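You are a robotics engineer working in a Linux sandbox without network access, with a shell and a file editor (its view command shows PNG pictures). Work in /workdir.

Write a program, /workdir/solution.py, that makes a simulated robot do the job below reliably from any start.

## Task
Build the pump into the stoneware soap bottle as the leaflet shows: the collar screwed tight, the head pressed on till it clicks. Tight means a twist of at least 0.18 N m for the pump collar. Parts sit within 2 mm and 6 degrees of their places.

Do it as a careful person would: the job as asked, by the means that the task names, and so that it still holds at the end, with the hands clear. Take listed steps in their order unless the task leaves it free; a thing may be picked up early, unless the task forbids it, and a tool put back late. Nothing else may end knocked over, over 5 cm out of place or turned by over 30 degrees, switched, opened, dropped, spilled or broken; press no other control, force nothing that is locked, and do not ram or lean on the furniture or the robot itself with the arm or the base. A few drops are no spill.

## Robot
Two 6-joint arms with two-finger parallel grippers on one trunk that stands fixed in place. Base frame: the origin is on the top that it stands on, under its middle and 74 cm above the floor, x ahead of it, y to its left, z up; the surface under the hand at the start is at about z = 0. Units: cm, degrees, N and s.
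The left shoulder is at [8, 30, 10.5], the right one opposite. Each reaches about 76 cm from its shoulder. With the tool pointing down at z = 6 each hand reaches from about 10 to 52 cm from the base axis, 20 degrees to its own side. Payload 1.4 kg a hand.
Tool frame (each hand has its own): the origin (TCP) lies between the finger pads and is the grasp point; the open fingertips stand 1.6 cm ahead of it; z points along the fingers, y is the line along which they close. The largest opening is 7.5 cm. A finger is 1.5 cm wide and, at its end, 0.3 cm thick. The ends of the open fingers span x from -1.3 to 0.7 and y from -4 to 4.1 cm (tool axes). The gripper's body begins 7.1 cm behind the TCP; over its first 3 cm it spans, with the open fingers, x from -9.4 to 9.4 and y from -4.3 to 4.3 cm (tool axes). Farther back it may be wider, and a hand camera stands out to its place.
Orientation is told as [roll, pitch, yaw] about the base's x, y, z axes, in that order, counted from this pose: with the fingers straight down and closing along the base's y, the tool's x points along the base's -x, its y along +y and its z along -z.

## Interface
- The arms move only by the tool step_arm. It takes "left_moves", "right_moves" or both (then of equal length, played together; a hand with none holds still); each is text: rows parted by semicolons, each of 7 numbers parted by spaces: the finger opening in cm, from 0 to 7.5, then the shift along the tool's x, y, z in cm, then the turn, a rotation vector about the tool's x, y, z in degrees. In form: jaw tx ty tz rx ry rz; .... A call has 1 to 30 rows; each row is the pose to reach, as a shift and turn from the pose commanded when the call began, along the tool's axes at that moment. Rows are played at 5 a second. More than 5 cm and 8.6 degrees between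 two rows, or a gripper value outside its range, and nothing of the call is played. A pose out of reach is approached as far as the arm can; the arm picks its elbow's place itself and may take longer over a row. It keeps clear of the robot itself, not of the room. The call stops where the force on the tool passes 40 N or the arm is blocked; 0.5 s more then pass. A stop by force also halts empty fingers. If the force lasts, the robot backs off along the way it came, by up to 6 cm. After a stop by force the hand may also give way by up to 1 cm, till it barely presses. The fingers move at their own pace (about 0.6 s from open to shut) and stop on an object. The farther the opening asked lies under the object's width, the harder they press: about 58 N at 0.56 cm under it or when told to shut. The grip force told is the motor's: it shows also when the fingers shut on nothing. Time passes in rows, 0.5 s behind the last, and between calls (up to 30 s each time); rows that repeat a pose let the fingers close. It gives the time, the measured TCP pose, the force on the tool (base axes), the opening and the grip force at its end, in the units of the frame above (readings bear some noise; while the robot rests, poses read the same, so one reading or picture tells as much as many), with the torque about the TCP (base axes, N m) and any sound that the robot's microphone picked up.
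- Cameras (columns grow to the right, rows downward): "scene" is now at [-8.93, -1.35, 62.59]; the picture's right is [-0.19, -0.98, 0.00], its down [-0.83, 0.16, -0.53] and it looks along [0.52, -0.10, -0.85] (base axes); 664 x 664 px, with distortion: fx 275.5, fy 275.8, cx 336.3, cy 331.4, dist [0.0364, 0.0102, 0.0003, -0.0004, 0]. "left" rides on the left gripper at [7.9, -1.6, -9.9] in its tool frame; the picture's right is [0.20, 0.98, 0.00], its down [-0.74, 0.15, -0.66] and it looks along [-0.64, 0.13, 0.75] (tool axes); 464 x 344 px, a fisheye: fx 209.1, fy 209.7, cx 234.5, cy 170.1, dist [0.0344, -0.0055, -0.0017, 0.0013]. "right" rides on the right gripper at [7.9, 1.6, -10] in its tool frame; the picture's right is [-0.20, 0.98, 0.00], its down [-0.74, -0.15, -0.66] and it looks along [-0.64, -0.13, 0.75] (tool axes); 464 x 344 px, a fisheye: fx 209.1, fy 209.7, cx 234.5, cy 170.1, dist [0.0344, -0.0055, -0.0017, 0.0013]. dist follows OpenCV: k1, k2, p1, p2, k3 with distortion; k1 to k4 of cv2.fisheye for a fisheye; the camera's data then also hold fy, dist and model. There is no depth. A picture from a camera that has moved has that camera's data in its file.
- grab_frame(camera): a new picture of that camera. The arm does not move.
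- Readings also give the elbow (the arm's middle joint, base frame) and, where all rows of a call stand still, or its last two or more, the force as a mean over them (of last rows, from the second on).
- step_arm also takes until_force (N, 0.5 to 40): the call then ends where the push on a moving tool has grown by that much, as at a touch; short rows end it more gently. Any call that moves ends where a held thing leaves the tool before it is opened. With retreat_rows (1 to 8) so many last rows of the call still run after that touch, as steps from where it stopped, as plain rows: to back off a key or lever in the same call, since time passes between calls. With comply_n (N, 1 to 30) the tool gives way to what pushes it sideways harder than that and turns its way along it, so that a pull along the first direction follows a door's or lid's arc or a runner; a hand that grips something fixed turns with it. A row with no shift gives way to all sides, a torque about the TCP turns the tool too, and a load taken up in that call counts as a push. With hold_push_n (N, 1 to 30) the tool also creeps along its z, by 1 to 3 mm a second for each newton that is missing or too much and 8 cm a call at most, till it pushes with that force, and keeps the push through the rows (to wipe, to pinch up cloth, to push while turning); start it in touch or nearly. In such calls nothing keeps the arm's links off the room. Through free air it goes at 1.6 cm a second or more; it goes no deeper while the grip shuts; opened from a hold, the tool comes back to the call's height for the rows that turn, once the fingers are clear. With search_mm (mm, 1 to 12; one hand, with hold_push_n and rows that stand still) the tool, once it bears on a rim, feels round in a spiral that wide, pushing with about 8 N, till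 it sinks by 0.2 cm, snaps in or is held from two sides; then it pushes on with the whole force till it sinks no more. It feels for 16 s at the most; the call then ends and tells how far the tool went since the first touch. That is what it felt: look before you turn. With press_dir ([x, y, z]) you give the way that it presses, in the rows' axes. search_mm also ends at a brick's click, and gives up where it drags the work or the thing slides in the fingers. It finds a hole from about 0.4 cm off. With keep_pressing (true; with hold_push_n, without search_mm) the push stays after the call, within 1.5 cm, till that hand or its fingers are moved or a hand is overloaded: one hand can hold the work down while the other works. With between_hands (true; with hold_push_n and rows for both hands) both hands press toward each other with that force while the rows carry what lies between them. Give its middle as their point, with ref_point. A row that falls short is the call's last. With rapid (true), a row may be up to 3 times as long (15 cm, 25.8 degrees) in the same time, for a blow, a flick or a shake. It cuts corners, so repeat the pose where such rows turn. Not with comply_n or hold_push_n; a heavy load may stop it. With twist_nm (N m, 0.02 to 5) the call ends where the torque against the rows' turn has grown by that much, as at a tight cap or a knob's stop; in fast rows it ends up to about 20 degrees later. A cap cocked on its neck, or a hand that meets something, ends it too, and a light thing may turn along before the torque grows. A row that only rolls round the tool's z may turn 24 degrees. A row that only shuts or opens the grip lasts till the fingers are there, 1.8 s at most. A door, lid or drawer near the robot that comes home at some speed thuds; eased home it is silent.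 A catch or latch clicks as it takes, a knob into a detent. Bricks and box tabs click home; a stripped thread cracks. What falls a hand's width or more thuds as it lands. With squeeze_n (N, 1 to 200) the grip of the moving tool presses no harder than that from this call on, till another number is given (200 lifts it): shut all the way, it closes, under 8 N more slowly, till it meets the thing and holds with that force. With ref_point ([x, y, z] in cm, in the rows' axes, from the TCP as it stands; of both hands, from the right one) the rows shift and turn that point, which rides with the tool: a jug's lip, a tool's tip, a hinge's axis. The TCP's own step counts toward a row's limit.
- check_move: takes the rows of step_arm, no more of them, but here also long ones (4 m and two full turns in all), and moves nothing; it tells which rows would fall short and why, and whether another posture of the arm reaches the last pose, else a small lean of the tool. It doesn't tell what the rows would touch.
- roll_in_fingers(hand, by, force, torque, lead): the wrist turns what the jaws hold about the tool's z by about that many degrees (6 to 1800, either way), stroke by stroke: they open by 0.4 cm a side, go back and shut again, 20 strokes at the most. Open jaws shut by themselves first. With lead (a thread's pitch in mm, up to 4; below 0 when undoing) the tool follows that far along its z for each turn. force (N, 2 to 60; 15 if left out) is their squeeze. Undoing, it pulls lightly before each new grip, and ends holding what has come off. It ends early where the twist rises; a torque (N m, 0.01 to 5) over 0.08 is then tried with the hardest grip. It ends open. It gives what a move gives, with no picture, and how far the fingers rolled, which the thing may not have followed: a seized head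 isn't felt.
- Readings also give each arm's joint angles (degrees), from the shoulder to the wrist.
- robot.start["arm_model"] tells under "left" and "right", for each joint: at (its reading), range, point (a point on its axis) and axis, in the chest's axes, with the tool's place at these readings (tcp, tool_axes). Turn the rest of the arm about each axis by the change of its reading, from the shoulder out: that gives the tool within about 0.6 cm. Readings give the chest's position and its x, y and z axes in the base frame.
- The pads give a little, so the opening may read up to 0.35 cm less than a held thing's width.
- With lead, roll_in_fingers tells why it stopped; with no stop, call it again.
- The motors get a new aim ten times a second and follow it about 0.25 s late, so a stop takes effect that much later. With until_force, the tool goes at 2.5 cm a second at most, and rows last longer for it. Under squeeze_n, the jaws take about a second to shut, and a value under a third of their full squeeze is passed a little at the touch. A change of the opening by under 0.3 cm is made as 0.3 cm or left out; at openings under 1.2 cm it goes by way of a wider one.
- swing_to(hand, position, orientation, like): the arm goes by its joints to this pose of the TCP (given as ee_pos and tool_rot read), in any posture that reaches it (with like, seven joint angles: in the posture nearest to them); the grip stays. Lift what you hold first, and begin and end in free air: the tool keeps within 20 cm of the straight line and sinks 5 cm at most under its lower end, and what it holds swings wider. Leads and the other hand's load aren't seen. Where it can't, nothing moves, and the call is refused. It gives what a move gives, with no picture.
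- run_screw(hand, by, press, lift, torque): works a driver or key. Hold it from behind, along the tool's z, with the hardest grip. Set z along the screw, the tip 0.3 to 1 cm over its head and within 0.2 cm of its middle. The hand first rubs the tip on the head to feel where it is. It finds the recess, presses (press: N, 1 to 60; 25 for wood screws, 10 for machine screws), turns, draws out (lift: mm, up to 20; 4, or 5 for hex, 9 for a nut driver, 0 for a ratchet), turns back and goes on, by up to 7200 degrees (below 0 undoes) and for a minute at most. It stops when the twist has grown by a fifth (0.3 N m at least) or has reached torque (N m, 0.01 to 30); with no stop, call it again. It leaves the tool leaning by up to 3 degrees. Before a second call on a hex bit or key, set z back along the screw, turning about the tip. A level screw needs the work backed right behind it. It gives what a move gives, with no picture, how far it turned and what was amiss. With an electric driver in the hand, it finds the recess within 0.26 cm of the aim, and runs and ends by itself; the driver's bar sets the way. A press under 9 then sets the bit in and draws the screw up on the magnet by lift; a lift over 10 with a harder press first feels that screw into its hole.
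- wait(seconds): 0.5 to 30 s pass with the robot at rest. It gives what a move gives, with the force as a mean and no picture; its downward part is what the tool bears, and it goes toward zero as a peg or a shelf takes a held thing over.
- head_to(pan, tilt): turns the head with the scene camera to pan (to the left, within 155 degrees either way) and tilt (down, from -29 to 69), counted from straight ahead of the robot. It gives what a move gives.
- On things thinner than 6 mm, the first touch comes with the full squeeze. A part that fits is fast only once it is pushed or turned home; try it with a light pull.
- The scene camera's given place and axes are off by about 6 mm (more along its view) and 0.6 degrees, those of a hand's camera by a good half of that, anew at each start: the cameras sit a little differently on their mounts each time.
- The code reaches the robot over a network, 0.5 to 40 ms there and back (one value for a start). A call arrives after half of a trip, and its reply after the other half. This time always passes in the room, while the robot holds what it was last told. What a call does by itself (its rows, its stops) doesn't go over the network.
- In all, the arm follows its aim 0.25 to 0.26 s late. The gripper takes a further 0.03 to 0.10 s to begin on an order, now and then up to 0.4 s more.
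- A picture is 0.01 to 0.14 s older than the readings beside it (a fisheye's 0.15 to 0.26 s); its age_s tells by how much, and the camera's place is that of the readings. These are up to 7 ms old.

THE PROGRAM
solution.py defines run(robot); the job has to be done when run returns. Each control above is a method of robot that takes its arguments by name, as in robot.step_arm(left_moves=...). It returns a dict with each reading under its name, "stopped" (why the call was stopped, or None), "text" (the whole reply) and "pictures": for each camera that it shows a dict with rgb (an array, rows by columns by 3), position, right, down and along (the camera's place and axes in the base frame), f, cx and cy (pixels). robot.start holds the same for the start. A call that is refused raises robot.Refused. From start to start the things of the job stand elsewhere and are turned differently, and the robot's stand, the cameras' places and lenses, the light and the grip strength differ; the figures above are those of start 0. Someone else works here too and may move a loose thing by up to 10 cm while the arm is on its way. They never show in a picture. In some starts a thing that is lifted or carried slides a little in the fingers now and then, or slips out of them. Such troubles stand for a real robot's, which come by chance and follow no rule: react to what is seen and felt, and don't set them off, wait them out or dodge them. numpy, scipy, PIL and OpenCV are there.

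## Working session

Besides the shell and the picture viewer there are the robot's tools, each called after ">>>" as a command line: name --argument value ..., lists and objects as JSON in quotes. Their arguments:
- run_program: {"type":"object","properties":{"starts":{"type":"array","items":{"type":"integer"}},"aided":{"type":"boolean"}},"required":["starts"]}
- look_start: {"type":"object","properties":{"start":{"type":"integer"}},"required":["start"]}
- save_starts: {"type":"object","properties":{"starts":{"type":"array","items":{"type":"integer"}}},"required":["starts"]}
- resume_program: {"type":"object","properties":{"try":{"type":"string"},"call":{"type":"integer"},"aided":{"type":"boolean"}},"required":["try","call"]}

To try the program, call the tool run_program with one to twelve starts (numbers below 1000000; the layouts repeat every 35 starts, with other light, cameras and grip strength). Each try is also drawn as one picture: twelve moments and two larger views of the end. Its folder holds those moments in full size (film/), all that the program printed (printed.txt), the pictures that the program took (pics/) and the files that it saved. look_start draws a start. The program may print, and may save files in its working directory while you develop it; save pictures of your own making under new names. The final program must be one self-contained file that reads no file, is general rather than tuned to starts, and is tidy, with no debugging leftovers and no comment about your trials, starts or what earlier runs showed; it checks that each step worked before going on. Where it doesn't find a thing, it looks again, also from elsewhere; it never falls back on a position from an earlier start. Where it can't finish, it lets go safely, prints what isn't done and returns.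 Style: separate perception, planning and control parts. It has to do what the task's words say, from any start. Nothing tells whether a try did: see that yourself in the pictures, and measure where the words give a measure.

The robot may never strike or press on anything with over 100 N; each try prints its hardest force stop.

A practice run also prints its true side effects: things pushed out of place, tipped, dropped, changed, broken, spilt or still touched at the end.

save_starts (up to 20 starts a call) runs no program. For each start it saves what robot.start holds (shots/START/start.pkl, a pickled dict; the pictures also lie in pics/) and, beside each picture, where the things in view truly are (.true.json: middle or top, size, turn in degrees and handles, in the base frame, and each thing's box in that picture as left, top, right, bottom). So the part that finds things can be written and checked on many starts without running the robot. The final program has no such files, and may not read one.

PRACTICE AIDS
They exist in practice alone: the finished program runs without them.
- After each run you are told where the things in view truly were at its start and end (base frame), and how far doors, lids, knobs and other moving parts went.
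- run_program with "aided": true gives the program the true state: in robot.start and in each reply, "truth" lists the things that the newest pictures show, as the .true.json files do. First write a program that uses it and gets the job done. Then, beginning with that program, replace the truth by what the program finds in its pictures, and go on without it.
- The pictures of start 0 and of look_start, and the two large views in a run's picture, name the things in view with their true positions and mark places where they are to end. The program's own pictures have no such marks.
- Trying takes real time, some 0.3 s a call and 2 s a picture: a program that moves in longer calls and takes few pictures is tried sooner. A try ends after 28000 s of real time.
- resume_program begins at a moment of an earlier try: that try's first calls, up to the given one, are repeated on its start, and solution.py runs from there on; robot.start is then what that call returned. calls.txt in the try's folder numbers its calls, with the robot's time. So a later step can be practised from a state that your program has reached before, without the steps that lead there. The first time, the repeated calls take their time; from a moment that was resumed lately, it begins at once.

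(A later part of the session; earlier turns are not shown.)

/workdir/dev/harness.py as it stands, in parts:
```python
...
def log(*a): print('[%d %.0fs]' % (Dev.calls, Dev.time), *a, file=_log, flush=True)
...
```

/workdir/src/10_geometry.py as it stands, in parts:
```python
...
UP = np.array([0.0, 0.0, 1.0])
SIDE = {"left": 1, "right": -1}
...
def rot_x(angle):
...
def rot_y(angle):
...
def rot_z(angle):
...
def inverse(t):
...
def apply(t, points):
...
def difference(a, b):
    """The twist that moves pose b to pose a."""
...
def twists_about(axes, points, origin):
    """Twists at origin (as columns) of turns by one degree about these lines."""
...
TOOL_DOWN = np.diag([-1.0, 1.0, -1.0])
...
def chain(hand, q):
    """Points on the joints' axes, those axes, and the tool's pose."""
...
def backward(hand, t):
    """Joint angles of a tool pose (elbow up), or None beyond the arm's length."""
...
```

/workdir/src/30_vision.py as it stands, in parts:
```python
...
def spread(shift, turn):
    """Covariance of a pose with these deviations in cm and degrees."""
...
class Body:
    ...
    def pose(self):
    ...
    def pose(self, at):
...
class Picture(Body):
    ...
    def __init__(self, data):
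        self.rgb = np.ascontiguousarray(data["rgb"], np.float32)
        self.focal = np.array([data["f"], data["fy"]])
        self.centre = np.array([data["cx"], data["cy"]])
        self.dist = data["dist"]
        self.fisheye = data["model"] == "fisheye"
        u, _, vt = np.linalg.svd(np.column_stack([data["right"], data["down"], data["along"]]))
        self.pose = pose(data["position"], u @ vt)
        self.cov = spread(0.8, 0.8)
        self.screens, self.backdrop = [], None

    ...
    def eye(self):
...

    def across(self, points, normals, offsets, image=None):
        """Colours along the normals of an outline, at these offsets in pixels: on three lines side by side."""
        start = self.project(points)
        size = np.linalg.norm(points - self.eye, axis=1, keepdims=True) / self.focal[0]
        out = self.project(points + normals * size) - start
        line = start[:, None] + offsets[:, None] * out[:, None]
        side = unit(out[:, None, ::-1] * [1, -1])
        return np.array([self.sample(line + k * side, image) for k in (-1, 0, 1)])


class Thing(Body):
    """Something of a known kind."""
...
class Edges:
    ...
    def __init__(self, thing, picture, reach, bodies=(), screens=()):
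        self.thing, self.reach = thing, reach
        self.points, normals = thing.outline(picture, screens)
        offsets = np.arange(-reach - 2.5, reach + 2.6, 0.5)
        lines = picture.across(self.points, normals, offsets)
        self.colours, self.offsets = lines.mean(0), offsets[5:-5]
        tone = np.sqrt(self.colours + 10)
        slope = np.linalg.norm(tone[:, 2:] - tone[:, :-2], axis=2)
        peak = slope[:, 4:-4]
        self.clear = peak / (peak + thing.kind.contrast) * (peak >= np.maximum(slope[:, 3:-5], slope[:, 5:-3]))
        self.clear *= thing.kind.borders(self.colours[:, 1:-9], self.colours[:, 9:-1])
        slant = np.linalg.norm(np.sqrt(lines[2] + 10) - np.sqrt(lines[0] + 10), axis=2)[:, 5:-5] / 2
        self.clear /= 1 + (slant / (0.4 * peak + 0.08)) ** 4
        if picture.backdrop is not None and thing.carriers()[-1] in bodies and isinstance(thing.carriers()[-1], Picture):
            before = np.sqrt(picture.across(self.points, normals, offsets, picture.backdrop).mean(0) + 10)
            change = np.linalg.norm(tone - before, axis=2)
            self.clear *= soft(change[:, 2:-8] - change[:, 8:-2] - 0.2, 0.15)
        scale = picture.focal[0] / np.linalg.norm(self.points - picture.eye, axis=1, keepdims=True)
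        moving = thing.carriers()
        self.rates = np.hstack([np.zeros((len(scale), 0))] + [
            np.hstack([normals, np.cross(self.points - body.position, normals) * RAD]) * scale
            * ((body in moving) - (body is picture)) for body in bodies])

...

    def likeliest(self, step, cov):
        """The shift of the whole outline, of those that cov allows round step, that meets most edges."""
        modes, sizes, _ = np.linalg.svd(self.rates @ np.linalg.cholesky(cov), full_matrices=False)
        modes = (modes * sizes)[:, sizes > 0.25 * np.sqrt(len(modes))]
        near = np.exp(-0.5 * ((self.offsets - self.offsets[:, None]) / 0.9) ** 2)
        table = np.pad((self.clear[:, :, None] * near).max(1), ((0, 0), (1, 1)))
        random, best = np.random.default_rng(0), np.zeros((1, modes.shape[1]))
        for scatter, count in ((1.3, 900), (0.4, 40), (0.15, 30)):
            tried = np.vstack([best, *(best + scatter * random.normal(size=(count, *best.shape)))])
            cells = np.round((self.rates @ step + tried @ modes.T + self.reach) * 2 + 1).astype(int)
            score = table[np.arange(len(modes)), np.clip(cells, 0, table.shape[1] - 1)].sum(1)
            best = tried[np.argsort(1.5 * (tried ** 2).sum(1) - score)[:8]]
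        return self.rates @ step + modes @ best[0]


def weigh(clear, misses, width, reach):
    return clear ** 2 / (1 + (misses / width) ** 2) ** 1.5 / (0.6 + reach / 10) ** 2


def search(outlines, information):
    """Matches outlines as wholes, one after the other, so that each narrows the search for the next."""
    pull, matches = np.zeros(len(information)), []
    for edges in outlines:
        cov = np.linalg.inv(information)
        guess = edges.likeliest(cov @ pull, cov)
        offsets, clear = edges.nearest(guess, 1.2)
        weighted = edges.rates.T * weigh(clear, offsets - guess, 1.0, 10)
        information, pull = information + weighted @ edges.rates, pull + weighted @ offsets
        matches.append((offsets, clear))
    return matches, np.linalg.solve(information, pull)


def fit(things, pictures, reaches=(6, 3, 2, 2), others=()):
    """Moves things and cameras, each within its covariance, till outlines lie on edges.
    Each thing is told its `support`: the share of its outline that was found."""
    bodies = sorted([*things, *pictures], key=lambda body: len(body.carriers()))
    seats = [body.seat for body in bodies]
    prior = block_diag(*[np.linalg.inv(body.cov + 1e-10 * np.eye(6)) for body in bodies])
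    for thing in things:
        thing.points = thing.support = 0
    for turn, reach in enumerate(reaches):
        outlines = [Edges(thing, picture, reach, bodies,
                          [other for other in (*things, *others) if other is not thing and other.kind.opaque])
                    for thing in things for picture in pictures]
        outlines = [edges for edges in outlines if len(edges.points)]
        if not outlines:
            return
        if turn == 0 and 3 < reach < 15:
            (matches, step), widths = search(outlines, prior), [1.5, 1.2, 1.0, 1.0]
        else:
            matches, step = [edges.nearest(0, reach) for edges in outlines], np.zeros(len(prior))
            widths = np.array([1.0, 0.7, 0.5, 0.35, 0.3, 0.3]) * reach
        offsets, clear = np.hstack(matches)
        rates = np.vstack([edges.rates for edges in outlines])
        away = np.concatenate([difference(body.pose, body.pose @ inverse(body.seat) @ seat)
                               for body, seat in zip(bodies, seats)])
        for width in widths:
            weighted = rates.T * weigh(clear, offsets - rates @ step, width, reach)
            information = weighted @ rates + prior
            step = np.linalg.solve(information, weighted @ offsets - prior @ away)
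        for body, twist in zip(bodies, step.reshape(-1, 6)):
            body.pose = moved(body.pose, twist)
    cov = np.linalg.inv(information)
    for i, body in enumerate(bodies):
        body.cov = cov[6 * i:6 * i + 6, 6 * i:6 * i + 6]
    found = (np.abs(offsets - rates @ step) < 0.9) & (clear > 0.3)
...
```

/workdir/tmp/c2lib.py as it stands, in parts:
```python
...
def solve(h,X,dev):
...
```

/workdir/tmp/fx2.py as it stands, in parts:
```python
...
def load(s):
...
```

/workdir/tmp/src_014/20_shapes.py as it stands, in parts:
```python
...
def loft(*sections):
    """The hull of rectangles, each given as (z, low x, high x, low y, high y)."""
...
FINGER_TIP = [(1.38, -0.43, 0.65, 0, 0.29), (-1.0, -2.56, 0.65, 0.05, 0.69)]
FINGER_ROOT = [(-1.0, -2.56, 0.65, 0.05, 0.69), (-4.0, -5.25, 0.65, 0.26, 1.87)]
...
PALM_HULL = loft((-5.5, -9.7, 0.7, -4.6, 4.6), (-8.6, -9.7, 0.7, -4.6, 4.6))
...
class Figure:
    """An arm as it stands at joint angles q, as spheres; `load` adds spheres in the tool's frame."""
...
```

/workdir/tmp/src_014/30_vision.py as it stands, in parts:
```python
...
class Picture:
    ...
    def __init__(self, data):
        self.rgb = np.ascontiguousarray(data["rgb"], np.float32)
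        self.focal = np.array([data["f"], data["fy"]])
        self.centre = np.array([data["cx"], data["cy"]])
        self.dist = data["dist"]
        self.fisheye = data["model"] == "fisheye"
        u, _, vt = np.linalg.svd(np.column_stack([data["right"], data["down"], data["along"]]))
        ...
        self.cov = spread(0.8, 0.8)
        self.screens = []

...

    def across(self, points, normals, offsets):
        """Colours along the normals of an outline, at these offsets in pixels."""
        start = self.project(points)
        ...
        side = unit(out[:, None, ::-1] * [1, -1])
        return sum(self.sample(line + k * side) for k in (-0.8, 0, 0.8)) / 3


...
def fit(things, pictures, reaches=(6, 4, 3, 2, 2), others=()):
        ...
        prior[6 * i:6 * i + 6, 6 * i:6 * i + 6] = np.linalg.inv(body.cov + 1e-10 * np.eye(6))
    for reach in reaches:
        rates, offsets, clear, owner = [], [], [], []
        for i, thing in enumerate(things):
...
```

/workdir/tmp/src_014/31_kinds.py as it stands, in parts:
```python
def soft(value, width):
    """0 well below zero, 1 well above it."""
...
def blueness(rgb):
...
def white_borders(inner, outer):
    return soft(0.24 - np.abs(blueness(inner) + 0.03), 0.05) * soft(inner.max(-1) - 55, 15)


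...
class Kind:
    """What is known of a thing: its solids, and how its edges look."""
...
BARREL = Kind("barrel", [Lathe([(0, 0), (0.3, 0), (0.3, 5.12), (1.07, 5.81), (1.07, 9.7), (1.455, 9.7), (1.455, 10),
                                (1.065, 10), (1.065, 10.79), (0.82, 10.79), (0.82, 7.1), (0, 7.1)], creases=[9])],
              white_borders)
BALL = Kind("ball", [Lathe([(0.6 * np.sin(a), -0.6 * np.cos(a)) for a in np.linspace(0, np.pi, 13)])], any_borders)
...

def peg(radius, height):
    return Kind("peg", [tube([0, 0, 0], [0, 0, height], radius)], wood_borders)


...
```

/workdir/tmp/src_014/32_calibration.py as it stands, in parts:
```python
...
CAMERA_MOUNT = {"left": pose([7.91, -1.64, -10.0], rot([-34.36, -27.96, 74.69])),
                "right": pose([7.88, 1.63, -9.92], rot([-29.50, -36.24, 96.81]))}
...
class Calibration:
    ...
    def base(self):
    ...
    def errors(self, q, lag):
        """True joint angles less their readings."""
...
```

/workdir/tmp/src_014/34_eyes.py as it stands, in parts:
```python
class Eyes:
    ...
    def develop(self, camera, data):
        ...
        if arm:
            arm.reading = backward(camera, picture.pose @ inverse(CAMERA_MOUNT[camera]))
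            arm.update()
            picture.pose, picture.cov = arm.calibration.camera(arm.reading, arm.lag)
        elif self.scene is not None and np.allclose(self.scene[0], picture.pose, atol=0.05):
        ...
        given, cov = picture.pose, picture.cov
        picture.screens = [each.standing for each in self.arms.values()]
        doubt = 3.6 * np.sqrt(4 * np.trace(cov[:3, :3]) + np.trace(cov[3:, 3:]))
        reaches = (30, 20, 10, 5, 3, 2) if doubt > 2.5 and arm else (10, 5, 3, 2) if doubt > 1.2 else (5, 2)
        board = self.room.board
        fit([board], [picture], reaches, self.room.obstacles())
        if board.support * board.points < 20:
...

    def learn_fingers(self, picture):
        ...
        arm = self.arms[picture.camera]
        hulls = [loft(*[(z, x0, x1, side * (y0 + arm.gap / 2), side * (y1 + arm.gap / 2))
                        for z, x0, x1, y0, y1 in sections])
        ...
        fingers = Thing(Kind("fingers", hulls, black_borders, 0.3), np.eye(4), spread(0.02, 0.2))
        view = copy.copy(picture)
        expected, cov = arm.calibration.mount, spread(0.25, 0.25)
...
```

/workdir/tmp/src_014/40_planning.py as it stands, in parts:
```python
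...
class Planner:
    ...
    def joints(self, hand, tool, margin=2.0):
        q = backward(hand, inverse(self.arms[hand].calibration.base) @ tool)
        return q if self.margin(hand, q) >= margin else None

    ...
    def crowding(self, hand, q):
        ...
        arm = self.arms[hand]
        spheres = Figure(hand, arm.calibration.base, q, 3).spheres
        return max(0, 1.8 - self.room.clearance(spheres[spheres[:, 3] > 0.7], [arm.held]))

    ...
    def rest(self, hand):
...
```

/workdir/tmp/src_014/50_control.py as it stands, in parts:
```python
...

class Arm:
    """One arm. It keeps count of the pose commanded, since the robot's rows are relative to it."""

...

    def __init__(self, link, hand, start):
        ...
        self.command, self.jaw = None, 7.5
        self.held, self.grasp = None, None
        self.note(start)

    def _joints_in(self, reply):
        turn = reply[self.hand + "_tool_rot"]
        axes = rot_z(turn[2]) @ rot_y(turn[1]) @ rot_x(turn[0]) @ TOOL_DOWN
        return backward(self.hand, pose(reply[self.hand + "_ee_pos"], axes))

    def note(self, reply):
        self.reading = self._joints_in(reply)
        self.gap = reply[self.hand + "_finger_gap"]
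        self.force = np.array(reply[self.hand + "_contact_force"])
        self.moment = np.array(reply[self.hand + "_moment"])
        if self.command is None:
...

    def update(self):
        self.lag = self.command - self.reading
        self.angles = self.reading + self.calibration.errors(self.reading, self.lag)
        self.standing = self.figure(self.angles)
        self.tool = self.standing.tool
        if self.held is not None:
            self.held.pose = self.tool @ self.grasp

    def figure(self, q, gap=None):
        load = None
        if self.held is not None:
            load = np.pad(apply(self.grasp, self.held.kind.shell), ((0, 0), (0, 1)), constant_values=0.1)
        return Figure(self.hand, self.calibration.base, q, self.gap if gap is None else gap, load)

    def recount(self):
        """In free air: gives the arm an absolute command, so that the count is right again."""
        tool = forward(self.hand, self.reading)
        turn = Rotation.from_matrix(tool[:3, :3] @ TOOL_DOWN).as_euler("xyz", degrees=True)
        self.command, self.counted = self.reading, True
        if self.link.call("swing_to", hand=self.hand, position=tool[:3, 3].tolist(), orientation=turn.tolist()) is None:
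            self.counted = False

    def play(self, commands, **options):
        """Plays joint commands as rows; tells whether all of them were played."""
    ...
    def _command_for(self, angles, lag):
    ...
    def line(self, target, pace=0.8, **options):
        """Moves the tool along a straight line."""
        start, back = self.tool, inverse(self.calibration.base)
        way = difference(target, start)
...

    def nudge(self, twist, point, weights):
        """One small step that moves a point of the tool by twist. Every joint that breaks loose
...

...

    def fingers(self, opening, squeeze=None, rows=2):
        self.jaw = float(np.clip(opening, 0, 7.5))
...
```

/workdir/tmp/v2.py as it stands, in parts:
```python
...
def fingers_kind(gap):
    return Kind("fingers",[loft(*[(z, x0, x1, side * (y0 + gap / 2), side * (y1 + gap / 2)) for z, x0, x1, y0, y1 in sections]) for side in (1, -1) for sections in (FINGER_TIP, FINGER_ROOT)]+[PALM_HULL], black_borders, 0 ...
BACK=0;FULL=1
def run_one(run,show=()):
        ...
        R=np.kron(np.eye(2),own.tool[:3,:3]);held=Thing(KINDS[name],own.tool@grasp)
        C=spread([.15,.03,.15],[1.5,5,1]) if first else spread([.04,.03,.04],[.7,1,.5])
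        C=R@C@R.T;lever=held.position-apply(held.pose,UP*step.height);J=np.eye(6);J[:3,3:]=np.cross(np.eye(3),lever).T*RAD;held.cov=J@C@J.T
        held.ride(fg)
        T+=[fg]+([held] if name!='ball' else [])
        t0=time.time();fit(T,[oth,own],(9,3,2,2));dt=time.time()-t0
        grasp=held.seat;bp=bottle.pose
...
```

View /workdir/tmp/v.png

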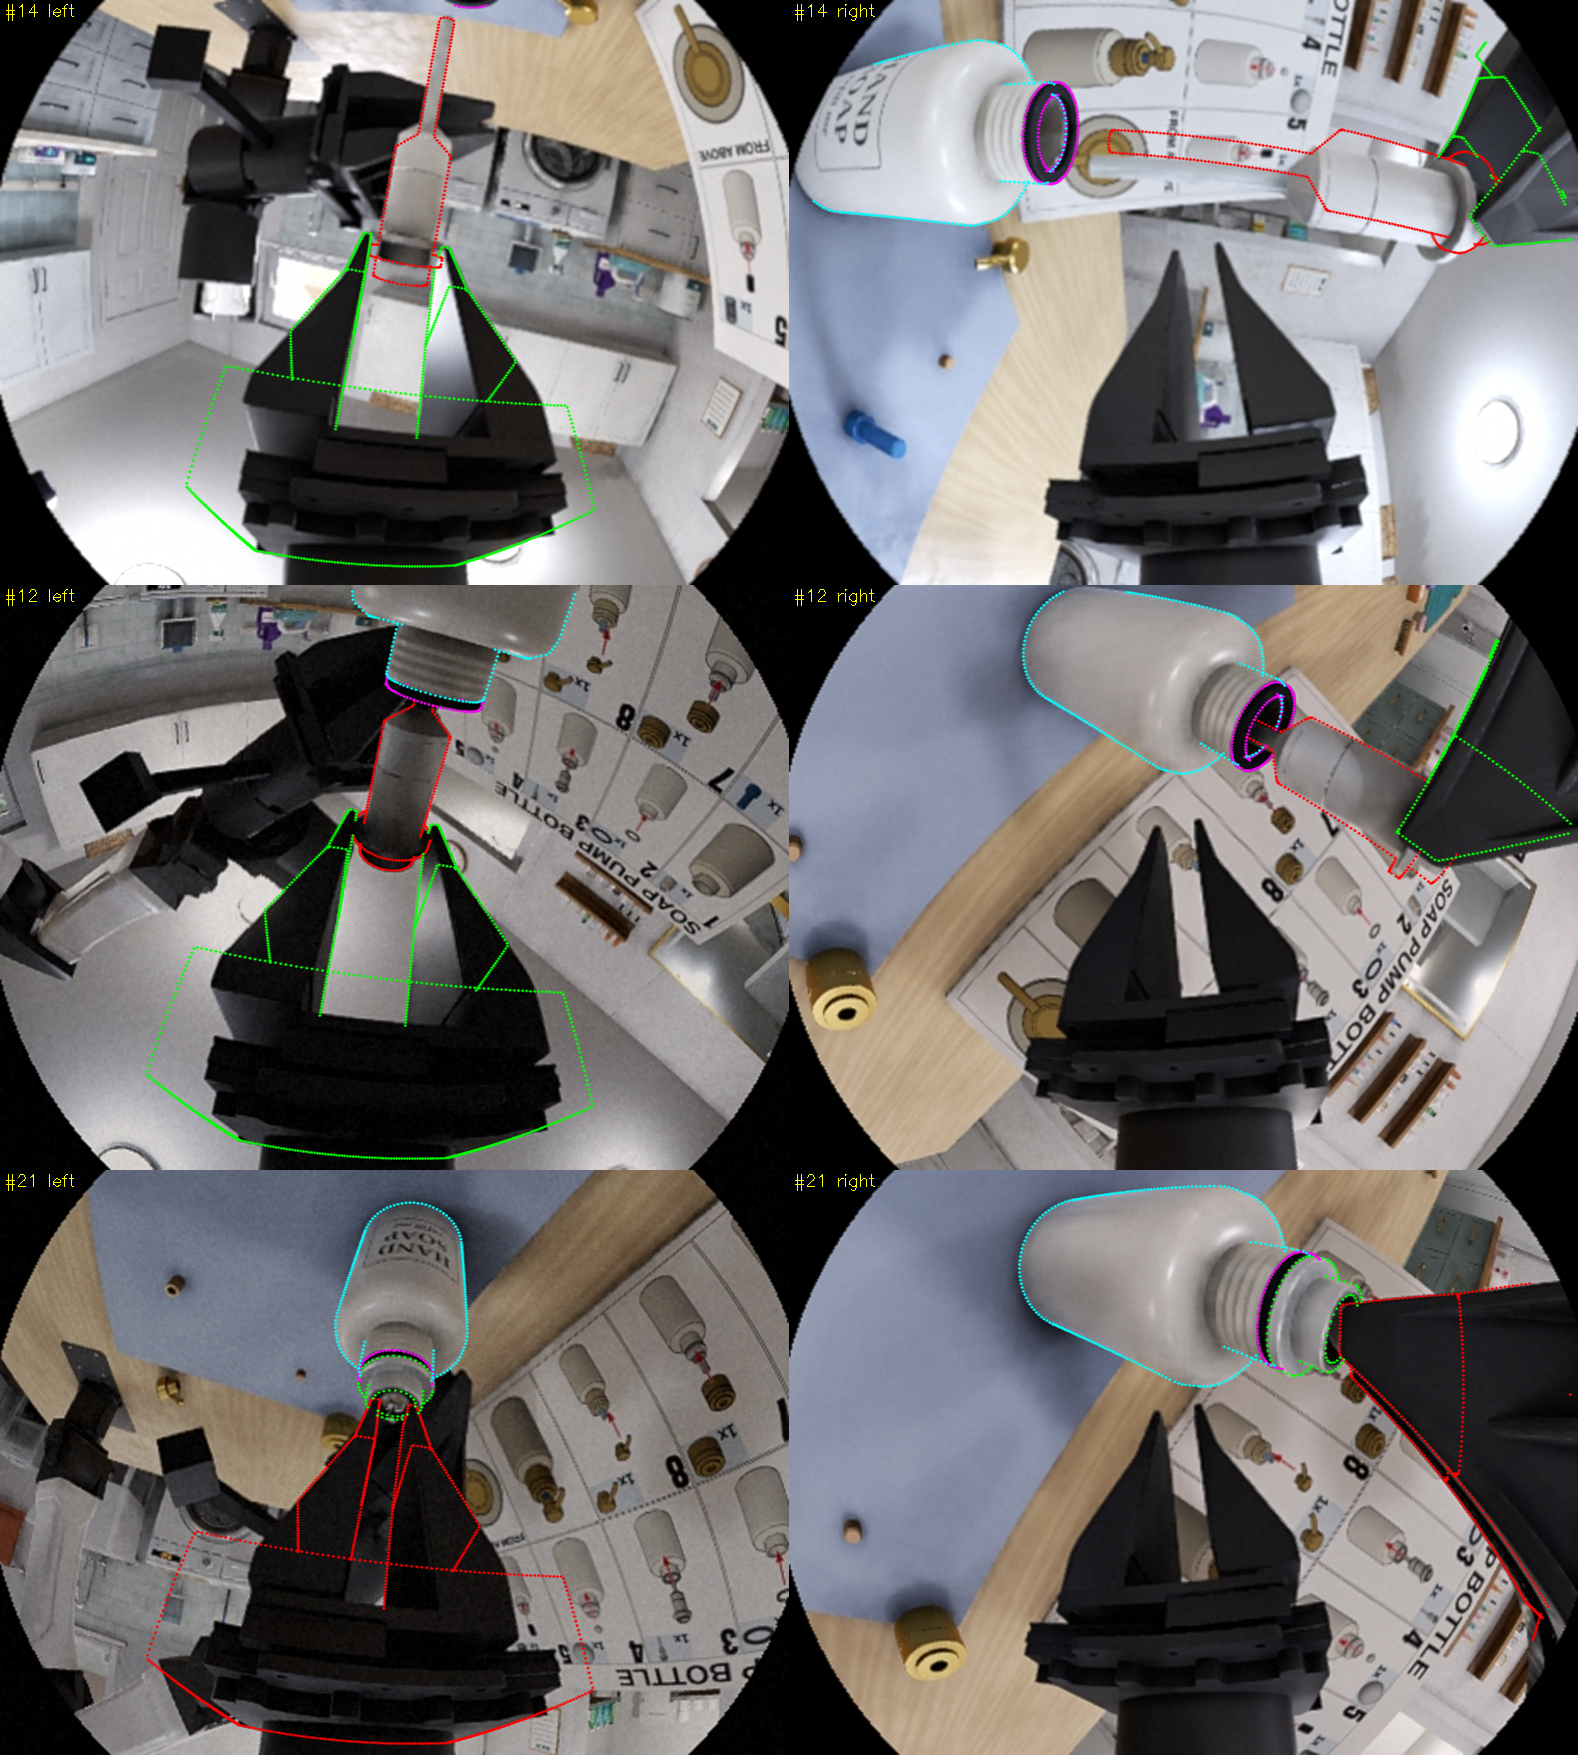

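```bash
cd /workdir; python - <<'EOF'
s=open('src/30_vision.py').read()
a=s.index("        if picture.backdrop is not None");b=s.index("        scale = picture.focal[0]")
s=s[:a]+s[b:]
s=s.replace("self.screens, self.backdrop = [], None","self.screens = []").replace("normals, offsets, image=None):","normals, offsets):").replace("line + k * side, image)","line + k * side)")
a=s.index("    def likeliest");b=s.index("def weigh")
s=s[:a]+'''    def likeliest(self, step, cov):
        """The shift of the whole outline, of those that cov allows round step, that meets most edges."""
        modes, sizes, _ = np.linalg.svd(self.rates @ np.linalg.cholesky(cov), full_matrices=False)
        pixels = np.minimum(sizes / np.sqrt(len(modes)), self.reach / 2)
        modes, pixels = (modes * np.sqrt(len(modes)) * pixels)[:, pixels > 0.2], pixels[pixels > 0.2]
        best, start = np.zeros((1, len(pixels))), self.rates @ step
        random, widest = np.random.default_rng(0), int(np.clip(150 * np.prod(1 + pixels), 200, 8000))
        for count, scatter, blur, keep in ((widest, 1.3, 1.4, 40), (60, 1.2, 1.0, 12), (60, 0.5, 0.8, 4), (60, 0.2, 0.7, 1)):
            scatter = scatter if count == widest else np.minimum(scatter / pixels, 0.5)
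            tried = np.vstack([best, *(best + scatter * random.normal(size=(count, *best.shape)))])
            table = np.pad(self.clear, ((0, 0), (6, 6)))
            table = np.max([np.roll(table, k, 1) * np.exp(-(k / blur) ** 2 / 8) for k in range(-5, 6)], axis=0)
            stride = 1 + len(modes) // (120 if count == widest else 300)
            rows = np.arange(0, len(modes), stride)
            cells = ((start[rows] + tried @ modes[rows].T + self.reach) * 2 + 6.5).astype(int)
            score = table[rows, np.clip(cells, 0, table.shape[1] - 1)].sum(1) * stride
            best = tried[np.argsort((tried ** 2).sum(1) - score)[:keep]]
        return start + modes @ best[0]


'''+s[b:]
s=s.replace("    for turn, reach in enumerate(reaches):\n        outlines","    for reach in reaches:\n        outlines").replace("if turn == 0 and 3 < reach < 15:","if reach > 3:")
s=s.replace("widths = np.array([1.0, 0.7, 0.5, 0.35, 0.3, 0.3]) * reach","widths = np.array([1.0, 0.6, 0.4, 0.3, 0.3]) * reach")
s=s.replace("weigh(clear, offsets - rates @ step, width, reach)","weigh(clear, offsets - rates @ step, width)").replace("weigh(clear, offsets - guess, 1.0, 10)","weigh(clear, offsets - guess, 1.0) / 4")
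s=s.replace("def weigh(clear, misses, width, reach):\n    return clear ** 2 / (1 + (misses / width) ** 2) ** 1.5 / (0.6 + reach / 10) ** 2","def weigh(clear, misses, width):\n    return 1.5 * clear ** 2 / (1 + (misses / width) ** 2) ** 1.5")
open('src/30_vision.py','w').write(s)
s=open('src/31_kinds.py').read()
s=s.replace("return soft(0.24 - np.abs(blueness(inner) + 0.03), 0.05) * soft(inner.max(-1) - 55, 15)","return soft(0.3 - np.abs(blueness(inner) + 0.05), 0.05) * soft(inner.max(-1) - 30, 12)")
s=s.replace("(0.82, 7.1), (0, 7.1)], creases=[9])],\n              white_borders)","(0.82, 7.1), (0, 7.1)], creases=[9])],\n              white_borders, 0.3)")
open('src/31_kinds.py','w').write(s)
s=open('tmp/v2.py').read()
s=s.replace("spread([.15,.03,.15],[1.5,5,1])","spread([.25,.03,.25],[1.5,5,1])").replace("(9,3,2,2)","(20,5,2,2) if first else (10,3,2,2)").replace("if name!='ball' else []","").replace("+[PALM_HULL]","")
open('tmp/v2.py','w').write(s)
EOF
python tmp/v2.py
```

```text
3 gasket err [-0.01 -0.   -0.17] tilt 5.9/3 g [ 0.15 -0.01  1.6 ] bot 0.89/370 fin 0.43/676 gas 0.60/190 0.3s
4 gasket err [-0.04 -0.03 -0.15] tilt 2.6/4 g [0.13 0.   1.54] bot 0.86/424 fin 0.36/704 gas 0.65/191 0.2s
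5 gasket err [-0.05  0.01 -0.04] tilt 1.5/4 g [0.13 0.01 1.5 ] bot 0.85/427 fin 0.36/691 gas 0.83/189 0.2s
6 gasket err [-0.01 -0.08 -0.08] tilt 0.9/3 g [0.13 0.   1.5 ] bot 0.87/422 fin 0.40/679 gas 0.82/189 0.2s
7 gasket err [-0.06 -0.04 -0.11] tilt 0.9/0 g [ 0.12 -0.    1.47] bot 0.85/358 fin 0.41/672 gas 0.75/183 0.2s
8 gasket err [-0.06  0.03 -0.1 ] tilt 2.0/1 g [ 0.12 -0.01  1.47] bot 0.84/396 fin 0.41/673 gas 0.65/187 0.2s
9 gasket err [ 0.   -0.01 -0.1 ] tilt 2.5/1 g [ 0.13 -0.    1.48] bot 0.83/397 fin 0.41/674 gas 0.64/187 0.2s
13 barrel err [-0.03  0.04 -0.05] tilt 0.3/0 g [ 0.51 -0.01  1.63] bot 0.79/178 gas 0.78/189 fin 0.37/621 bar 0.77/522 0.4s
14 barrel err [0.01 0.03 0.02] tilt 3.0/3 g [ 0.5  -0.02  1.63] bot 0.77/170 gas 0.82/170 fin 0.37/598 bar 0.75/527 0.2s
15 barrel err [ 0.02  0.05 -0.01] tilt 2.6/2 g [ 0.5  -0.    1.63] bot 0.78/177 gas 0.82/189 fin 0.36/613 bar 0.81/523 0.3s
16 barrel err [0.08 0.01 0.01] tilt 4.0/4 g [ 0.5  -0.01  1.62] bot 0.77/170 gas 0.79/177 fin 0.39/578 bar 0.79/529 0.2s
17 barrel err [ 0.07 -0.01  0.02] tilt 4.0/4 g [ 0.5  -0.01  1.62] bot 0.77/170 gas 0.80/175 fin 0.40/581 bar 0.79/525 0.2s
18 barrel err [-0.49 -1.23 -0.13] tilt 12.8/6 g [ 0.61 -0.04  1.66] bot 0.76/172 gas 0.50/160 fin 0.41/644 bar 0.30/490 0.2s
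19 barrel err [ 0.14 -0.03 -0.51] tilt 5.0/5 g [ 0.6  -0.02  1.64] bot 0.76/251 gas 0.63/222 fin 0.40/579 bar 0.37/310 0.3s
20 barrel err [ 0.06 -0.06 -0.49] tilt 5.1/5 g [ 0.59 -0.02  1.65] bot 0.70/251 gas 0.63/234 fin 0.41/571 bar 0.35/322 0.3s
21 barrel err [ 0.08 -0.   -0.41] tilt 4.8/5 g [ 0.52 -0.01  1.61] bot 0.73/252 gas 0.65/230 fin 0.40/571 bar 0.38/305 0.2s
22 barrel err [-0.01 -0.01 -0.27] tilt 5.0/5 g [0.44 0.01 1.57] bot 0.74/253 gas 0.63/243 fin 0.40/572 bar 0.45/308 0.3s
23 barrel err [ 0.    0.02 -0.33] tilt 5.0/5 g [0.44 0.01 1.57] bot 0.73/253 gas 0.63/244 fin 0.39/571 bar 0.43/312 0.2s
24 barrel err [-0.02  0.02 -0.24] tilt 2.7/2 g [0.43 0.01 1.56] bot 0.74/259 gas 0.65/245 fin 0.41/571 bar 0.48/307 0.3s
25 barrel err [ 0.   -0.01 -0.28] tilt 1.9/2 g [0.43 0.02 1.58] bot 0.71/255 gas 0.69/245 fin 0.41/568 bar 0.43/311 0.3s
26 barrel err [ 0.8  -0.65 -0.81] tilt 5.8/13 g [ 0.44 -0.    1.58] bot 0.25/297 gas 0.22/192 fin 0.33/691 bar 0.22/233 0.3s
29 ball err [-0.24 -0.22  0.18] tilt 0.6/1 g [0.27 0.   1.14] bot 0.87/304 gas 0.41/78 bar 0.73/152 fin 0.47/757 bal 0.46/51 0.4s
30 ball err [-0.09 -0.12  0.08] tilt 0.1/0 g [0.31 0.   1.1 ] bot 0.87/297 gas 0.45/77 bar 0.71/157 fin 0.48/731 bal 0.33/51 0.3s
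31 ball err [-0.15 -0.1   0.16] tilt 0.6/1 g [0.31 0.   1.09] bot 0.88/302 gas 0.46/79 bar 0.72/135 fin 0.48/730 bal 0.62/45 0.3s
32 ball err [-0.12 -0.1   0.15] tilt 0.3/1 g [0.31 0.   1.09] bot 0.87/302 gas 0.53/78 bar 0.71/136 fin 0.48/726 bal 0.58/45 0.3s
36 spring err [-0.1   0.18  0.18] tilt 2.7/2 g [ 0.21 -0.02  0.88] bot 0.84/252 gas 0.65/91 bar 0.74/183 fin 0.42/804 spr 0.40/116 0.4s
37 spring err [-0.04  0.12  0.27] tilt 2.9/2 g [ 0.19 -0.01  0.84] bot 0.86/259 gas 0.67/90 bar 0.66/184 fin 0.42/780 spr 0.35/116 0.3s
38 spring err [0.01 0.05 0.26] tilt 3.2/2 g [ 0.15 -0.01  0.87] bot 0.85/258 gas 0.62/89 bar 0.73/184 fin 0.42/776 spr 0.32/114 0.3s
39 spring err [-0.03  0.06  0.28] tilt 2.7/2 g [ 0.15 -0.02  0.87] bot 0.84/258 gas 0.67/90 bar 0.64/184 fin 0.41/784 spr 0.31/115 0.3s
40 spring err [ 0.02 -0.01  0.22] tilt 1.8/4 g [ 0.14 -0.01  0.87] bot 0.80/262 gas 0.66/89 bar 0.67/184 fin 0.42/789 spr 0.32/114 0.3s
41 spring err [0.01 0.01 0.31] tilt 1.7/4 g [ 0.13 -0.01  0.86] bot 0.84/259 gas 0.68/88 bar 0.60/183 fin 0.41/798 spr 0.27/113 0.3s
42 spring err [-0.04  0.07  0.19] tilt 2.1/4 g [ 0.16 -0.03  0.88] bot 0.84/260 gas 0.66/91 bar 0.67/183 fin 0.42/778 spr 0.26/114 0.3s
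43 spring err [0.01 0.1  0.26] tilt 2.3/4 g [ 0.19 -0.03  0.89] bot 0.83/263 gas 0.67/90 bar 0.69/183 fin 0.43/785 spr 0.32/114 0.3s
44 spring err [-0.06  0.05  0.26] tilt 2.2/4 g [ 0.22 -0.02  0.87] bot 0.85/264 gas 0.68/90 bar 0.68/183 fin 0.43/778 spr 0.28/115 0.3s
45 spring err [-0.05  0.09  0.23] tilt 2.1/4 g [ 0.26 -0.01  0.88] bot 0.85/267 gas 0.66/90 bar 0.70/184 fin 0.42/774 spr 0.31/115 0.3s
46 spring err [0.03 0.16 0.13] tilt 1.9/4 g [ 0.31 -0.    0.96] bot 0.82/268 gas 0.67/91 bar 0.65/186 fin 0.41/772 spr 0.31/118 0.3s
47 spring err [-0.01  0.1   0.1 ] tilt 1.5/4 g [0.31 0.01 0.98] bot 0.84/268 gas 0.65/89 bar 0.68/184 fin 0.41/771 spr 0.29/118 0.3s
48 spring err [-0.08  0.09 -0.56] tilt 3.4/6 g [ 0.32 -0.01  1.  ] bot 0.83/261 gas 0.69/91 bar 0.64/187 fin 0.41/775 spr 0.35/65 0.3s
3 gasket err [-0.1   0.09 -0.04] tilt 1.6/1 g [ 0.12 -0.    1.4 ] bot 0.83/489 fin 0.38/767 gas 0.74/232 0.3s
4 gasket err [-0.04  0.01  0.03] tilt 1.4/2 g [0.12 0.   1.4 ] bot 0.82/490 fin 0.38/762 gas 0.72/231 0.2s
5 gasket err [-0.03 -0.   -0.06] tilt 0.5/0 g [ 0.12 -0.    1.4 ] bot 0.80/398 fin 0.38/759 gas 0.61/228 0.2s
6 gasket err [-0.11 -0.01  0.02] tilt 1.3/1 g [ 0.11 -0.01  1.39] bot 0.80/442 fin 0.38/750 gas 0.51/226 0.2s
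10 barrel err [ 0.07  0.07 -0.02] tilt 3.5/4 g [0.16 0.03 1.18] bot 0.73/188 gas 0.78/152 fin 0.45/417 bar 0.70/454 0.3s
11 barrel err [ 0.33 -0.24 -0.02] tilt 4.3/5 g [0.14 0.02 1.18] bot 0.74/296 gas 0.58/189 fin 0.47/594 bar 0.34/306 0.3s
12 barrel err [ 0.32 -0.33  0.05] tilt 5.0/5 g [0.14 0.02 1.17] bot 0.67/293 gas 0.48/189 fin 0.47/622 bar 0.35/309 0.3s
13 barrel err [ 0.36 -0.34  0.08] tilt 5.2/5 g [0.13 0.02 1.17] bot 0.77/297 gas 0.56/190 fin 0.48/593 bar 0.37/307 0.3s
14 barrel err [ 0.41 -0.42  0.09] tilt 5.9/5 g [0.14 0.02 1.16] bot 0.74/298 gas 0.49/196 fin 0.48/617 bar 0.33/303 0.3s
15 barrel err [ 0.3  -0.31  0.09] tilt 5.2/5 g [0.13 0.02 1.16] bot 0.76/298 gas 0.48/193 fin 0.49/615 bar 0.36/310 0.3s
16 barrel err [ 0.35 -0.33  0.08] tilt 5.1/4 g [0.13 0.02 1.17] bot 0.75/308 gas 0.52/193 fin 0.48/594 bar 0.36/304 0.3s
17 barrel err [ 0.48 -0.5   0.1 ] tilt 6.2/1 g [0.15 0.   1.14] bot 0.78/396 gas 0.79/132 fin 0.47/645 bar 0.16/185 0.3s
20 ball err [-0.11  0.1  -0.03] tilt 1.0/1 g [0.5  0.   1.24] bot 0.89/372 gas 0.72/99 bar 0.72/189 fin 0.31/726 bal 0.56/69 0.4s
21 ball err [-0.04 -0.04  0.03] tilt 0.9/1 g [0.46 0.   1.25] bot 0.89/377 gas 0.72/103 bar 0.67/153 fin 0.31/763 bal 0.59/63 0.3s
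22 ball err [ 0.01 -0.04  0.02] tilt 0.5/1 g [0.47 0.   1.28] bot 0.89/375 gas 0.72/101 bar 0.74/173 fin 0.34/737 bal 0.59/66 0.3s
26 spring err [-0.11  0.02  0.17] tilt 1.8/2 g [ 0.17 -0.01  0.98] bot 0.93/287 gas 0.68/95 bar 0.78/185 fin 0.55/634 spr 0.56/127 0.4s
27 spring err [-0.03 -0.03 -0.02] tilt 1.4/1 g [ 0.17 -0.    0.98] bot 0.94/286 gas 0.68/96 bar 0.80/185 fin 0.56/626 spr 0.55/127 0.3s
28 spring err [-0.03 -0.02  0.14] tilt 0.6/1 g [0.16 0.   1.  ] bot 0.90/278 gas 0.71/97 bar 0.63/190 fin 0.54/679 spr 0.50/85 0.3s
29 spring err [-0.08 -0.02  0.14] tilt 1.6/1 g [ 0.16 -0.    1.06] bot 0.93/285 gas 0.68/96 bar 0.75/188 fin 0.54/650 spr 0.53/125 0.3s
30 spring err [-0.04 -0.01  0.03] tilt 1.0/1 g [ 0.19 -0.01  1.04] bot 0.92/293 gas 0.68/94 bar 0.78/190 fin 0.54/645 spr 0.53/125 0.3s
31 spring err [-0.02  0.01  0.01] tilt 0.8/1 g [ 0.19 -0.    1.04] bot 0.94/293 gas 0.68/94 bar 0.72/190 fin 0.54/645 spr 0.55/126 0.3s
32 spring err [-0.01  0.01 -0.  ] tilt 0.8/1 g [ 0.18 -0.    1.04] bot 0.92/293 gas 0.70/96 bar 0.75/190 fin 0.54/643 spr 0.57/126 0.3s
33 spring err [-0.08 -0.06  0.09] tilt 0.8/1 g [ 0.19 -0.01  1.02] bot 0.92/292 gas 0.72/95 bar 0.72/190 fin 0.54/640 spr 0.49/125 0.3s
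34 spring err [-0.08  0.01 -0.01] tilt 0.6/1 g [ 0.18 -0.    1.04] bot 0.92/293 gas 0.72/97 bar 0.74/190 fin 0.54/637 spr 0.53/127 0.3s
35 spring err [-0.04 -0.    0.07] tilt 0.2/1 g [0.19 0.   1.04] bot 0.92/292 gas 0.70/94 bar 0.73/190 fin 0.55/640 spr 0.56/126 0.3s
36 spring err [-0.01 -0.04 -0.02] tilt 0.1/1 g [0.21 0.   1.09] bot 0.91/292 gas 0.71/96 bar 0.72/191 fin 0.53/643 spr 0.63/110 0.3s
```

```bash
cd /workdir; python - <<'EOF'
import sys;sys.path.insert(0,'/workdir/dev')
from core import *
import re
for f in ['runs/014_start12/calls.txt']:
    print(open(f).read()[:1500])
import glob
for f in sorted(glob.glob('runs/0*/log.pkl'))[-2:]+sorted(glob.glob('runs/00*/*.pkl'))[-2:]: print(f)
s=pickle.load(open('shots/5/start.pkl','rb'))
for h in SIDE:
    t=s[h+'_tool_rot'];print(h,s[h+'_joint angles'],backward(h,pose(s[h+'_ee_pos'],rot_z(t[2])@rot_y(t[1])@rot_x(t[0])@TOOL_DOWN)))
    for j in (s['arm_model'][h]['joints'] if 'joints' in s['arm_model'][h] else s['arm_model'][h].items()): print(j)
EOF
```

```text
1 1.0 s swing_to
2 4.2 s step_arm
3 4.9 s swing_to
4 8.0 s step_arm
5 8.0 s grab_frame
6 9.5 s step_arm
7 9.5 s grab_frame
8 9.6 s grab_frame
9 11.0 s step_arm
10 11.0 s grab_frame
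11 15.6 s step_arm
12 15.7 s grab_frame
13 19.9 s step_arm
14 19.9 s grab_frame
15 24.8 s step_arm
16 24.8 s grab_frame
17 31.4 s step_arm
18 34.8 s step_arm
19 34.8 s grab_frame
20 39.4 s step_arm
21 45.0 s step_arm
22 45.0 s grab_frame
23 49.2 s step_arm
24 49.2 s grab_frame
25 54.3 s step_arm
26 54.3 s grab_frame
27 61.1 s step_arm
28 62.3 s step_arm
29 62.3 s grab_frame
30 65.8 s step_arm
31 66.2 s grab_frame
32 73.2 s step_arm
33 73.2 s grab_frame
34 74.5 s step_arm
35 77.2 s step_arm
36 77.2 s grab_frame
37 78.7 s step_arm
38 79.8 s step_arm
39 80.9 s step_arm
40 84.0 s step_arm
41 85.7 s step_arm
42 85.7 s grab_frame
43 91.6 s step_arm
44 97.8 s step_arm
45 97.8 s grab_frame
46 101.3 s step_arm
47 102.4 s step_arm
48 102.4 s grab_frame
49 102.5 s grab_frame
50 103.9 s step_arm
51 103.9 s grab_frame
52 104.0 s grab_frame
53 105.3 s step_arm
54 105.3 s grab_frame
55 105.4 s grab_frame
56 106.8 s step_arm
57 107.9 s step_arm
58 109.0 s step_arm
59 110.2 s step_arm
60 111.3 s step_arm
61 111.3 s grab_frame
62 111.3 s grab_frame
63 112.7 s step_arm
64 113.8 s step_arm
65 114.9 s step_arm
66 116.0 s step_arm
67 117.2 s step_arm
68 117.2 s grab_frame
69 117.2 s grab_frame
70 118.6 s step_arm
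71 119.7 s step_arm
72 120.8 s step_arm
73 121.9 s step_arm
74 123.0 s step_arm
75 123.0 s grab_frame
76 123
runs/009_start25/log.pkl
runs/009_start31/log.pkl
runs/009_start25/log.pkl
runs/009_start31/log.pkl
left [0.6, 24.7, 0.0, 76.3, 79.1, 89.2, 0.8] [ -0.58  24.79 -13.76  79.16  -0.8   -0.88]
('at', [0.58, 24.75, 0.0, 76.28, 79.12, 89.19, 0.85])
('range', [[-148.0, 173.0], [-88.0, 118.0], [0.0, 0.0], [2.0, 175.0], [-88.0, 88.0], [2.0, 178.0], [-118.0, 118.0]])
('point', [[6.0, 30.0, -4.09], [8.0, 29.98, 0.0], [8.0, 29.98, 0.0], [19.05, 29.87, 23.98], [44.25, 29.61, 25.18], [48.18, 29.57, 17.77], [44.22, 29.56, 14.25]])
('axis', [[0.0, 0.0, -1.0], [0.0101, 0.9999, 0.0], [0.0, 0.0, 0.0], [0.0101, 0.9999, 0.0], [0.0101, 0.9999, 0.0], [0.9999, -0.0101, -0.0026], [0.0028, 0.0142, 0.9999]])
('slides', [False, False, False, False, False, False, False])
('tcp', [39.78, 29.36, 1.17])
('tool_axes', [[-1.0, -0.0046, 0.0028], [-0.0047, 0.9999, -0.0142], [-0.0028, -0.0142, -0.9999]])
right [0.5, 25.3, 0.0, 73.7, 81.5, 89.5, 0.8] [  0.47  25.32 -16.28  81.45   0.51   0.87]
('at', [0.47, 25.34, 0.0, 73.71, 81.48, 89.48, 0.82])
('range', [[-148.0, 173.0], [-88.0, 118.0], [0.0, 0.0], [2.0, 175.0], [-88.0, 88.0], [2.0, 178.0], [-118.0, 118.0]])
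('point', [[6.0, -30.0, -4.09], [8.0, -29.98, 0.0], [8.0, -29.98, 0.0], [19.3, -29.89, 23.86], [44.44, -29.68, 25.93], [48.32, -29.66, 18.5], [44.34, -29.66, 15.0]])
('axis', [[0.0, 0.0, 1.0], [-0.0081, 1.0, 0.0], [0.0, 0.0, 0.0], [-0.0081, 1.0, 0.0], [-0.0081, 1.0, 0.0], [-0.9999, -0.0081, 0.0092], [-0.0093, 0.0089, -0.9999]])
('slides', [False, False, False, False, False, False, False])
('tcp', [39.82, -29.51, 1.95])
('tool_axes', [[-0.9999, 0.0062, 0.0093], [0.0063, 0.9999, 0.0089], [-0.0093, 0.0089, -0.9999]])
```

```bash
cd /workdir; python - <<'EOF'
s=open('src/50_control.py').read()
s=s.replace("class Arm:\n","class Arm(Body):\n")
s=s.replace('''        self.held, self.grasp = None, None
''','''        self.held, self.truing = None, np.eye(4)
''')
a=s.index("    def _joints_in");b=s.index("    def note(self")
s=s[:a]+'''    def _joints_in(self, reply):
        """The joint angles of a reply, refined by the TCP's place, which is told more finely."""
        side = SIDE[self.hand]
        q = (np.delete(reply[self.hand + "_joint angles"], 2) - [0, 0, 90, 0, 90, 0]) * [-side, 1, 1, 1, side, -side]
        points, axes, tool = chain(self.hand, q)
        rates = twists_about(axes, points, tool[:3, 3])[:3]
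        miss = reply[self.hand + "_ee_pos"] - tool[:3, 3]
        return q + rates.T @ np.linalg.solve(rates @ rates.T + 0.05 * np.eye(3), miss)

'''+s[b:]
a=s.index("    def update(self)");b=s.index("    def recount")
s=s[:a]+'''    def update(self):
        self.lag = self.command - self.reading
        self.base = self.truing @ self.calibration.base
        self.angles = self.reading + self.calibration.errors(self.reading, self.lag)
        self.standing = self.figure(self.angles)
        self.tool = self.seat = self.standing.tool

    def true_to(self, tool=None):
        """Takes the tool to be where a picture has just shown it; with None, forgets that."""
        self.truing = np.eye(4) if tool is None else tool @ inverse(self.tool) @ self.truing
        self.update()

    def figure(self, q, gap=None):
        load = None
        if self.held is not None:
            shell = apply(inverse(self.tool) @ self.held.pose, self.held.kind.shell)
            load = np.pad(shell, ((0, 0), (0, 1)), constant_values=0.1)
        return Figure(self.hand, self.base, q, self.gap if gap is None else gap, load)

'''+s[b:]
s=s.replace("apply(inverse(self.tool) @ self.held.pose, self.held.kind.shell)","apply(self.held.seat, self.held.kind.shell)")
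s=s.replace("start, back = self.tool, inverse(self.calibration.base)","start, back = self.tool, inverse(self.base)")
a=s.index("    def nudge");b=s.index("    def fingers")
s=s[:a]+'''    def rates(self, point):
        """How a point of the tool moves, and the tool turns, for one degree of each joint."""
        points, axes, _ = chain(self.hand, self.angles)
        return twists_about(axes @ self.base[:3, :3].T, apply(self.base, points), point)

    def shift(self, step, run_up=0.0, **options):
        """Turns some joints by step and lets the others rest. A stuck joint can't make a very
        small step, so it may first go back by run_up."""
        way = np.sign(step)
        lag = np.where(way == 0, np.clip(self.lag, -0.3 * self.friction, 0.3 * self.friction), 0.9 * way * self.friction)
        goal = self._command_for(self.angles + step, lag)
        back = goal - way * (np.abs(step) < run_up) * (np.abs(step) + run_up + 1.8 * self.friction)
        return self.play([back, back, goal, goal, goal][2 * np.array_equal(back, goal):], **options)

    def dip(self, depth, **options):
        """Lowers the tool by the shoulder alone: its arc is nearly upright, and adds no scatter sideways."""
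        return self.shift(np.eye(6)[1] * depth / -self.rates(self.position)[2, 1], **options)

    def nudge(self, twist, point, gauge):
        """One small step that moves a point of the tool by twist. Every joint that breaks loose
        adds scatter, so it uses the set of joints that is expected to leave the least error."""
        rates, wanted = gauge @ self.rates(point), gauge @ twist
        scatter = self.JERK ** 2 * (rates ** 2).sum(0) + 0.02
        best = np.inf, None
        for choice in range(1, 64):
            used = choice >> np.arange(6) & 1
            part = rates * used
            step = np.linalg.solve(part.T @ part + 0.05 * np.eye(6), part.T @ wanted)
            cost = ((part @ step - wanted) ** 2).sum() + scatter @ used + 0.05 * step @ step
            if cost < best[0]:
                best = cost, step
        return self.shift(best[1], run_up=0.3)

    def gauge(self, across, upright, turn):
        """Weighs an error of the tool against these tolerances; across is taken across the shoulder's arc."""
        arc = self.rates(self.position)[:3, 1]
        return block_diag(np.vstack([np.c_[np.eye(2), -arc[:2] / arc[2]] / across, UP / upright]), np.eye(3) / turn)

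    def miss(self, target, point):
        """The twist that takes a point (in the tool's frame) to where target has it."""
        return np.r_[apply(target, point) - apply(self.tool, point), difference(target, self.tool)[3:]]

    def settle(self, target, point, gauge, tries=8):
        """Nudges the tool till it is at target as gauge counts."""
        for _ in range(tries):
            twist = self.miss(target, point)
            if np.linalg.norm(gauge @ twist) < 1 or not self.nudge(twist, apply(self.tool, point), gauge):
                break
        return np.linalg.norm(gauge @ self.miss(target, point)) < 1

'''+s[b:]
open('src/50_control.py','w').write(s)

s=open('src/40_planning.py').read()
s=s.replace("inverse(self.arms[hand].calibration.base) @ tool","inverse(self.arms[hand].base) @ tool").replace("Figure(hand, arm.calibration.base, q, 3)","Figure(hand, arm.base, q, 3)")
open('src/40_planning.py','w').write(s)

s=open('src/34_eyes.py').read()
s=s.replace('''            arm.reading = backward(camera, picture.pose @ inverse(CAMERA_MOUNT[camera]))
            arm.update()
''','''            arm.reading = backward(camera, picture.pose @ inverse(CAMERA_MOUNT[camera]))
            arm.true_to(None)
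''')
s=s.replace('''        picture.screens = [each.standing for each in self.arms.values()]
        if arm:
            picture.tool = picture.pose @ inverse(arm.calibration.mount)
        return picture
''','''        if arm:
            arm.true_to(picture.pose @ inverse(arm.calibration.mount))
        picture.screens = [each.standing for each in self.arms.values()]
        return picture
''')
a=s.index("        hulls = [loft");b=s.index("        view = copy.copy")
s=s[:a]+"        fingers = Thing(finger_pair(arm.gap), np.eye(4), spread(0.02, 0.2))\n"+s[b:]
open('src/34_eyes.py','w').write(s)
s=open('src/31_kinds.py').read()
s=s.replace('''def peg(radius''','''def finger_pair(gap):
    return Kind("fingers", [loft(*[(z, x0, x1, side * (y0 + gap / 2), side * (y1 + gap / 2))
                                   for z, x0, x1, y0, y1 in sections])
                            for side in (1, -1) for sections in (FINGER_TIP, FINGER_ROOT)], black_borders, 0.3)


def peg(radius''')
open('src/31_kinds.py','w').write(s)
EOF
cat > tmp/r1.py <<'EOF'
import sys;sys.path.insert(0,'/workdir/dev')
from core import *
for r in sys.argv[1:]:
    P=shots(r,lambda i,s:i<45);t0=time.time();out,L,err=replay(P)
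    e=np.array([x for h in SIDE for x in err[h][5:]])
    d=np.array([difference(a.pose,b.pose) for a,b in zip(out,P)])
    print(r,len(P),'%.1fs'%(time.time()-t0),'pred rms',np.sqrt((e**2).mean(0)),'vs old max',abs(d[4:]).max(0))
EOF
python tmp/r1.py 012_start0 013_start2 013_start3 013_start15 013_start19 013_start21 013_start33 014_start8 014_start12 014_start31
```

```text
Traceback (most recent call last):
  File "/workdir/tmp/r1.py", line 4, in <module>
    P=shots(r,lambda i,s:i<45);t0=time.time();out,L,err=replay(P)
                                                        ~~~~~~^^^
  File "/workdir/dev/core.py", line 67, in replay
    L=FakeLink(P[0]);E=Eyes(L);E.room=Room(P[0].board);out=[];err={h:[] for h in SIDE}
  File "/workdir/dev/core.py", line 65, in __init__
    s.arms={h:Arm(s,h,d) for h in SIDE}
              ~~~^^^^^^^
  File "/workdir/src/50_control.py", line 20, in __init__
    self.calibration = Calibration(hand, self._joints_in(start))
                                         ~~~~~~~~~~~~~~~^^^^^^^
  File "/workdir/src/50_control.py", line 29, in _joints_in
    q = (np.delete(reply[self.hand + "_joint angles"], 2) - [0, 0, 90, 0, 90, 0]) * [-side, 1, 1, 1, side, -side]
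                   ~~~~~^^^^^^^^^^^^^^^^^^^^^^^^^^^^^
KeyError: 'left_joint angles'
```

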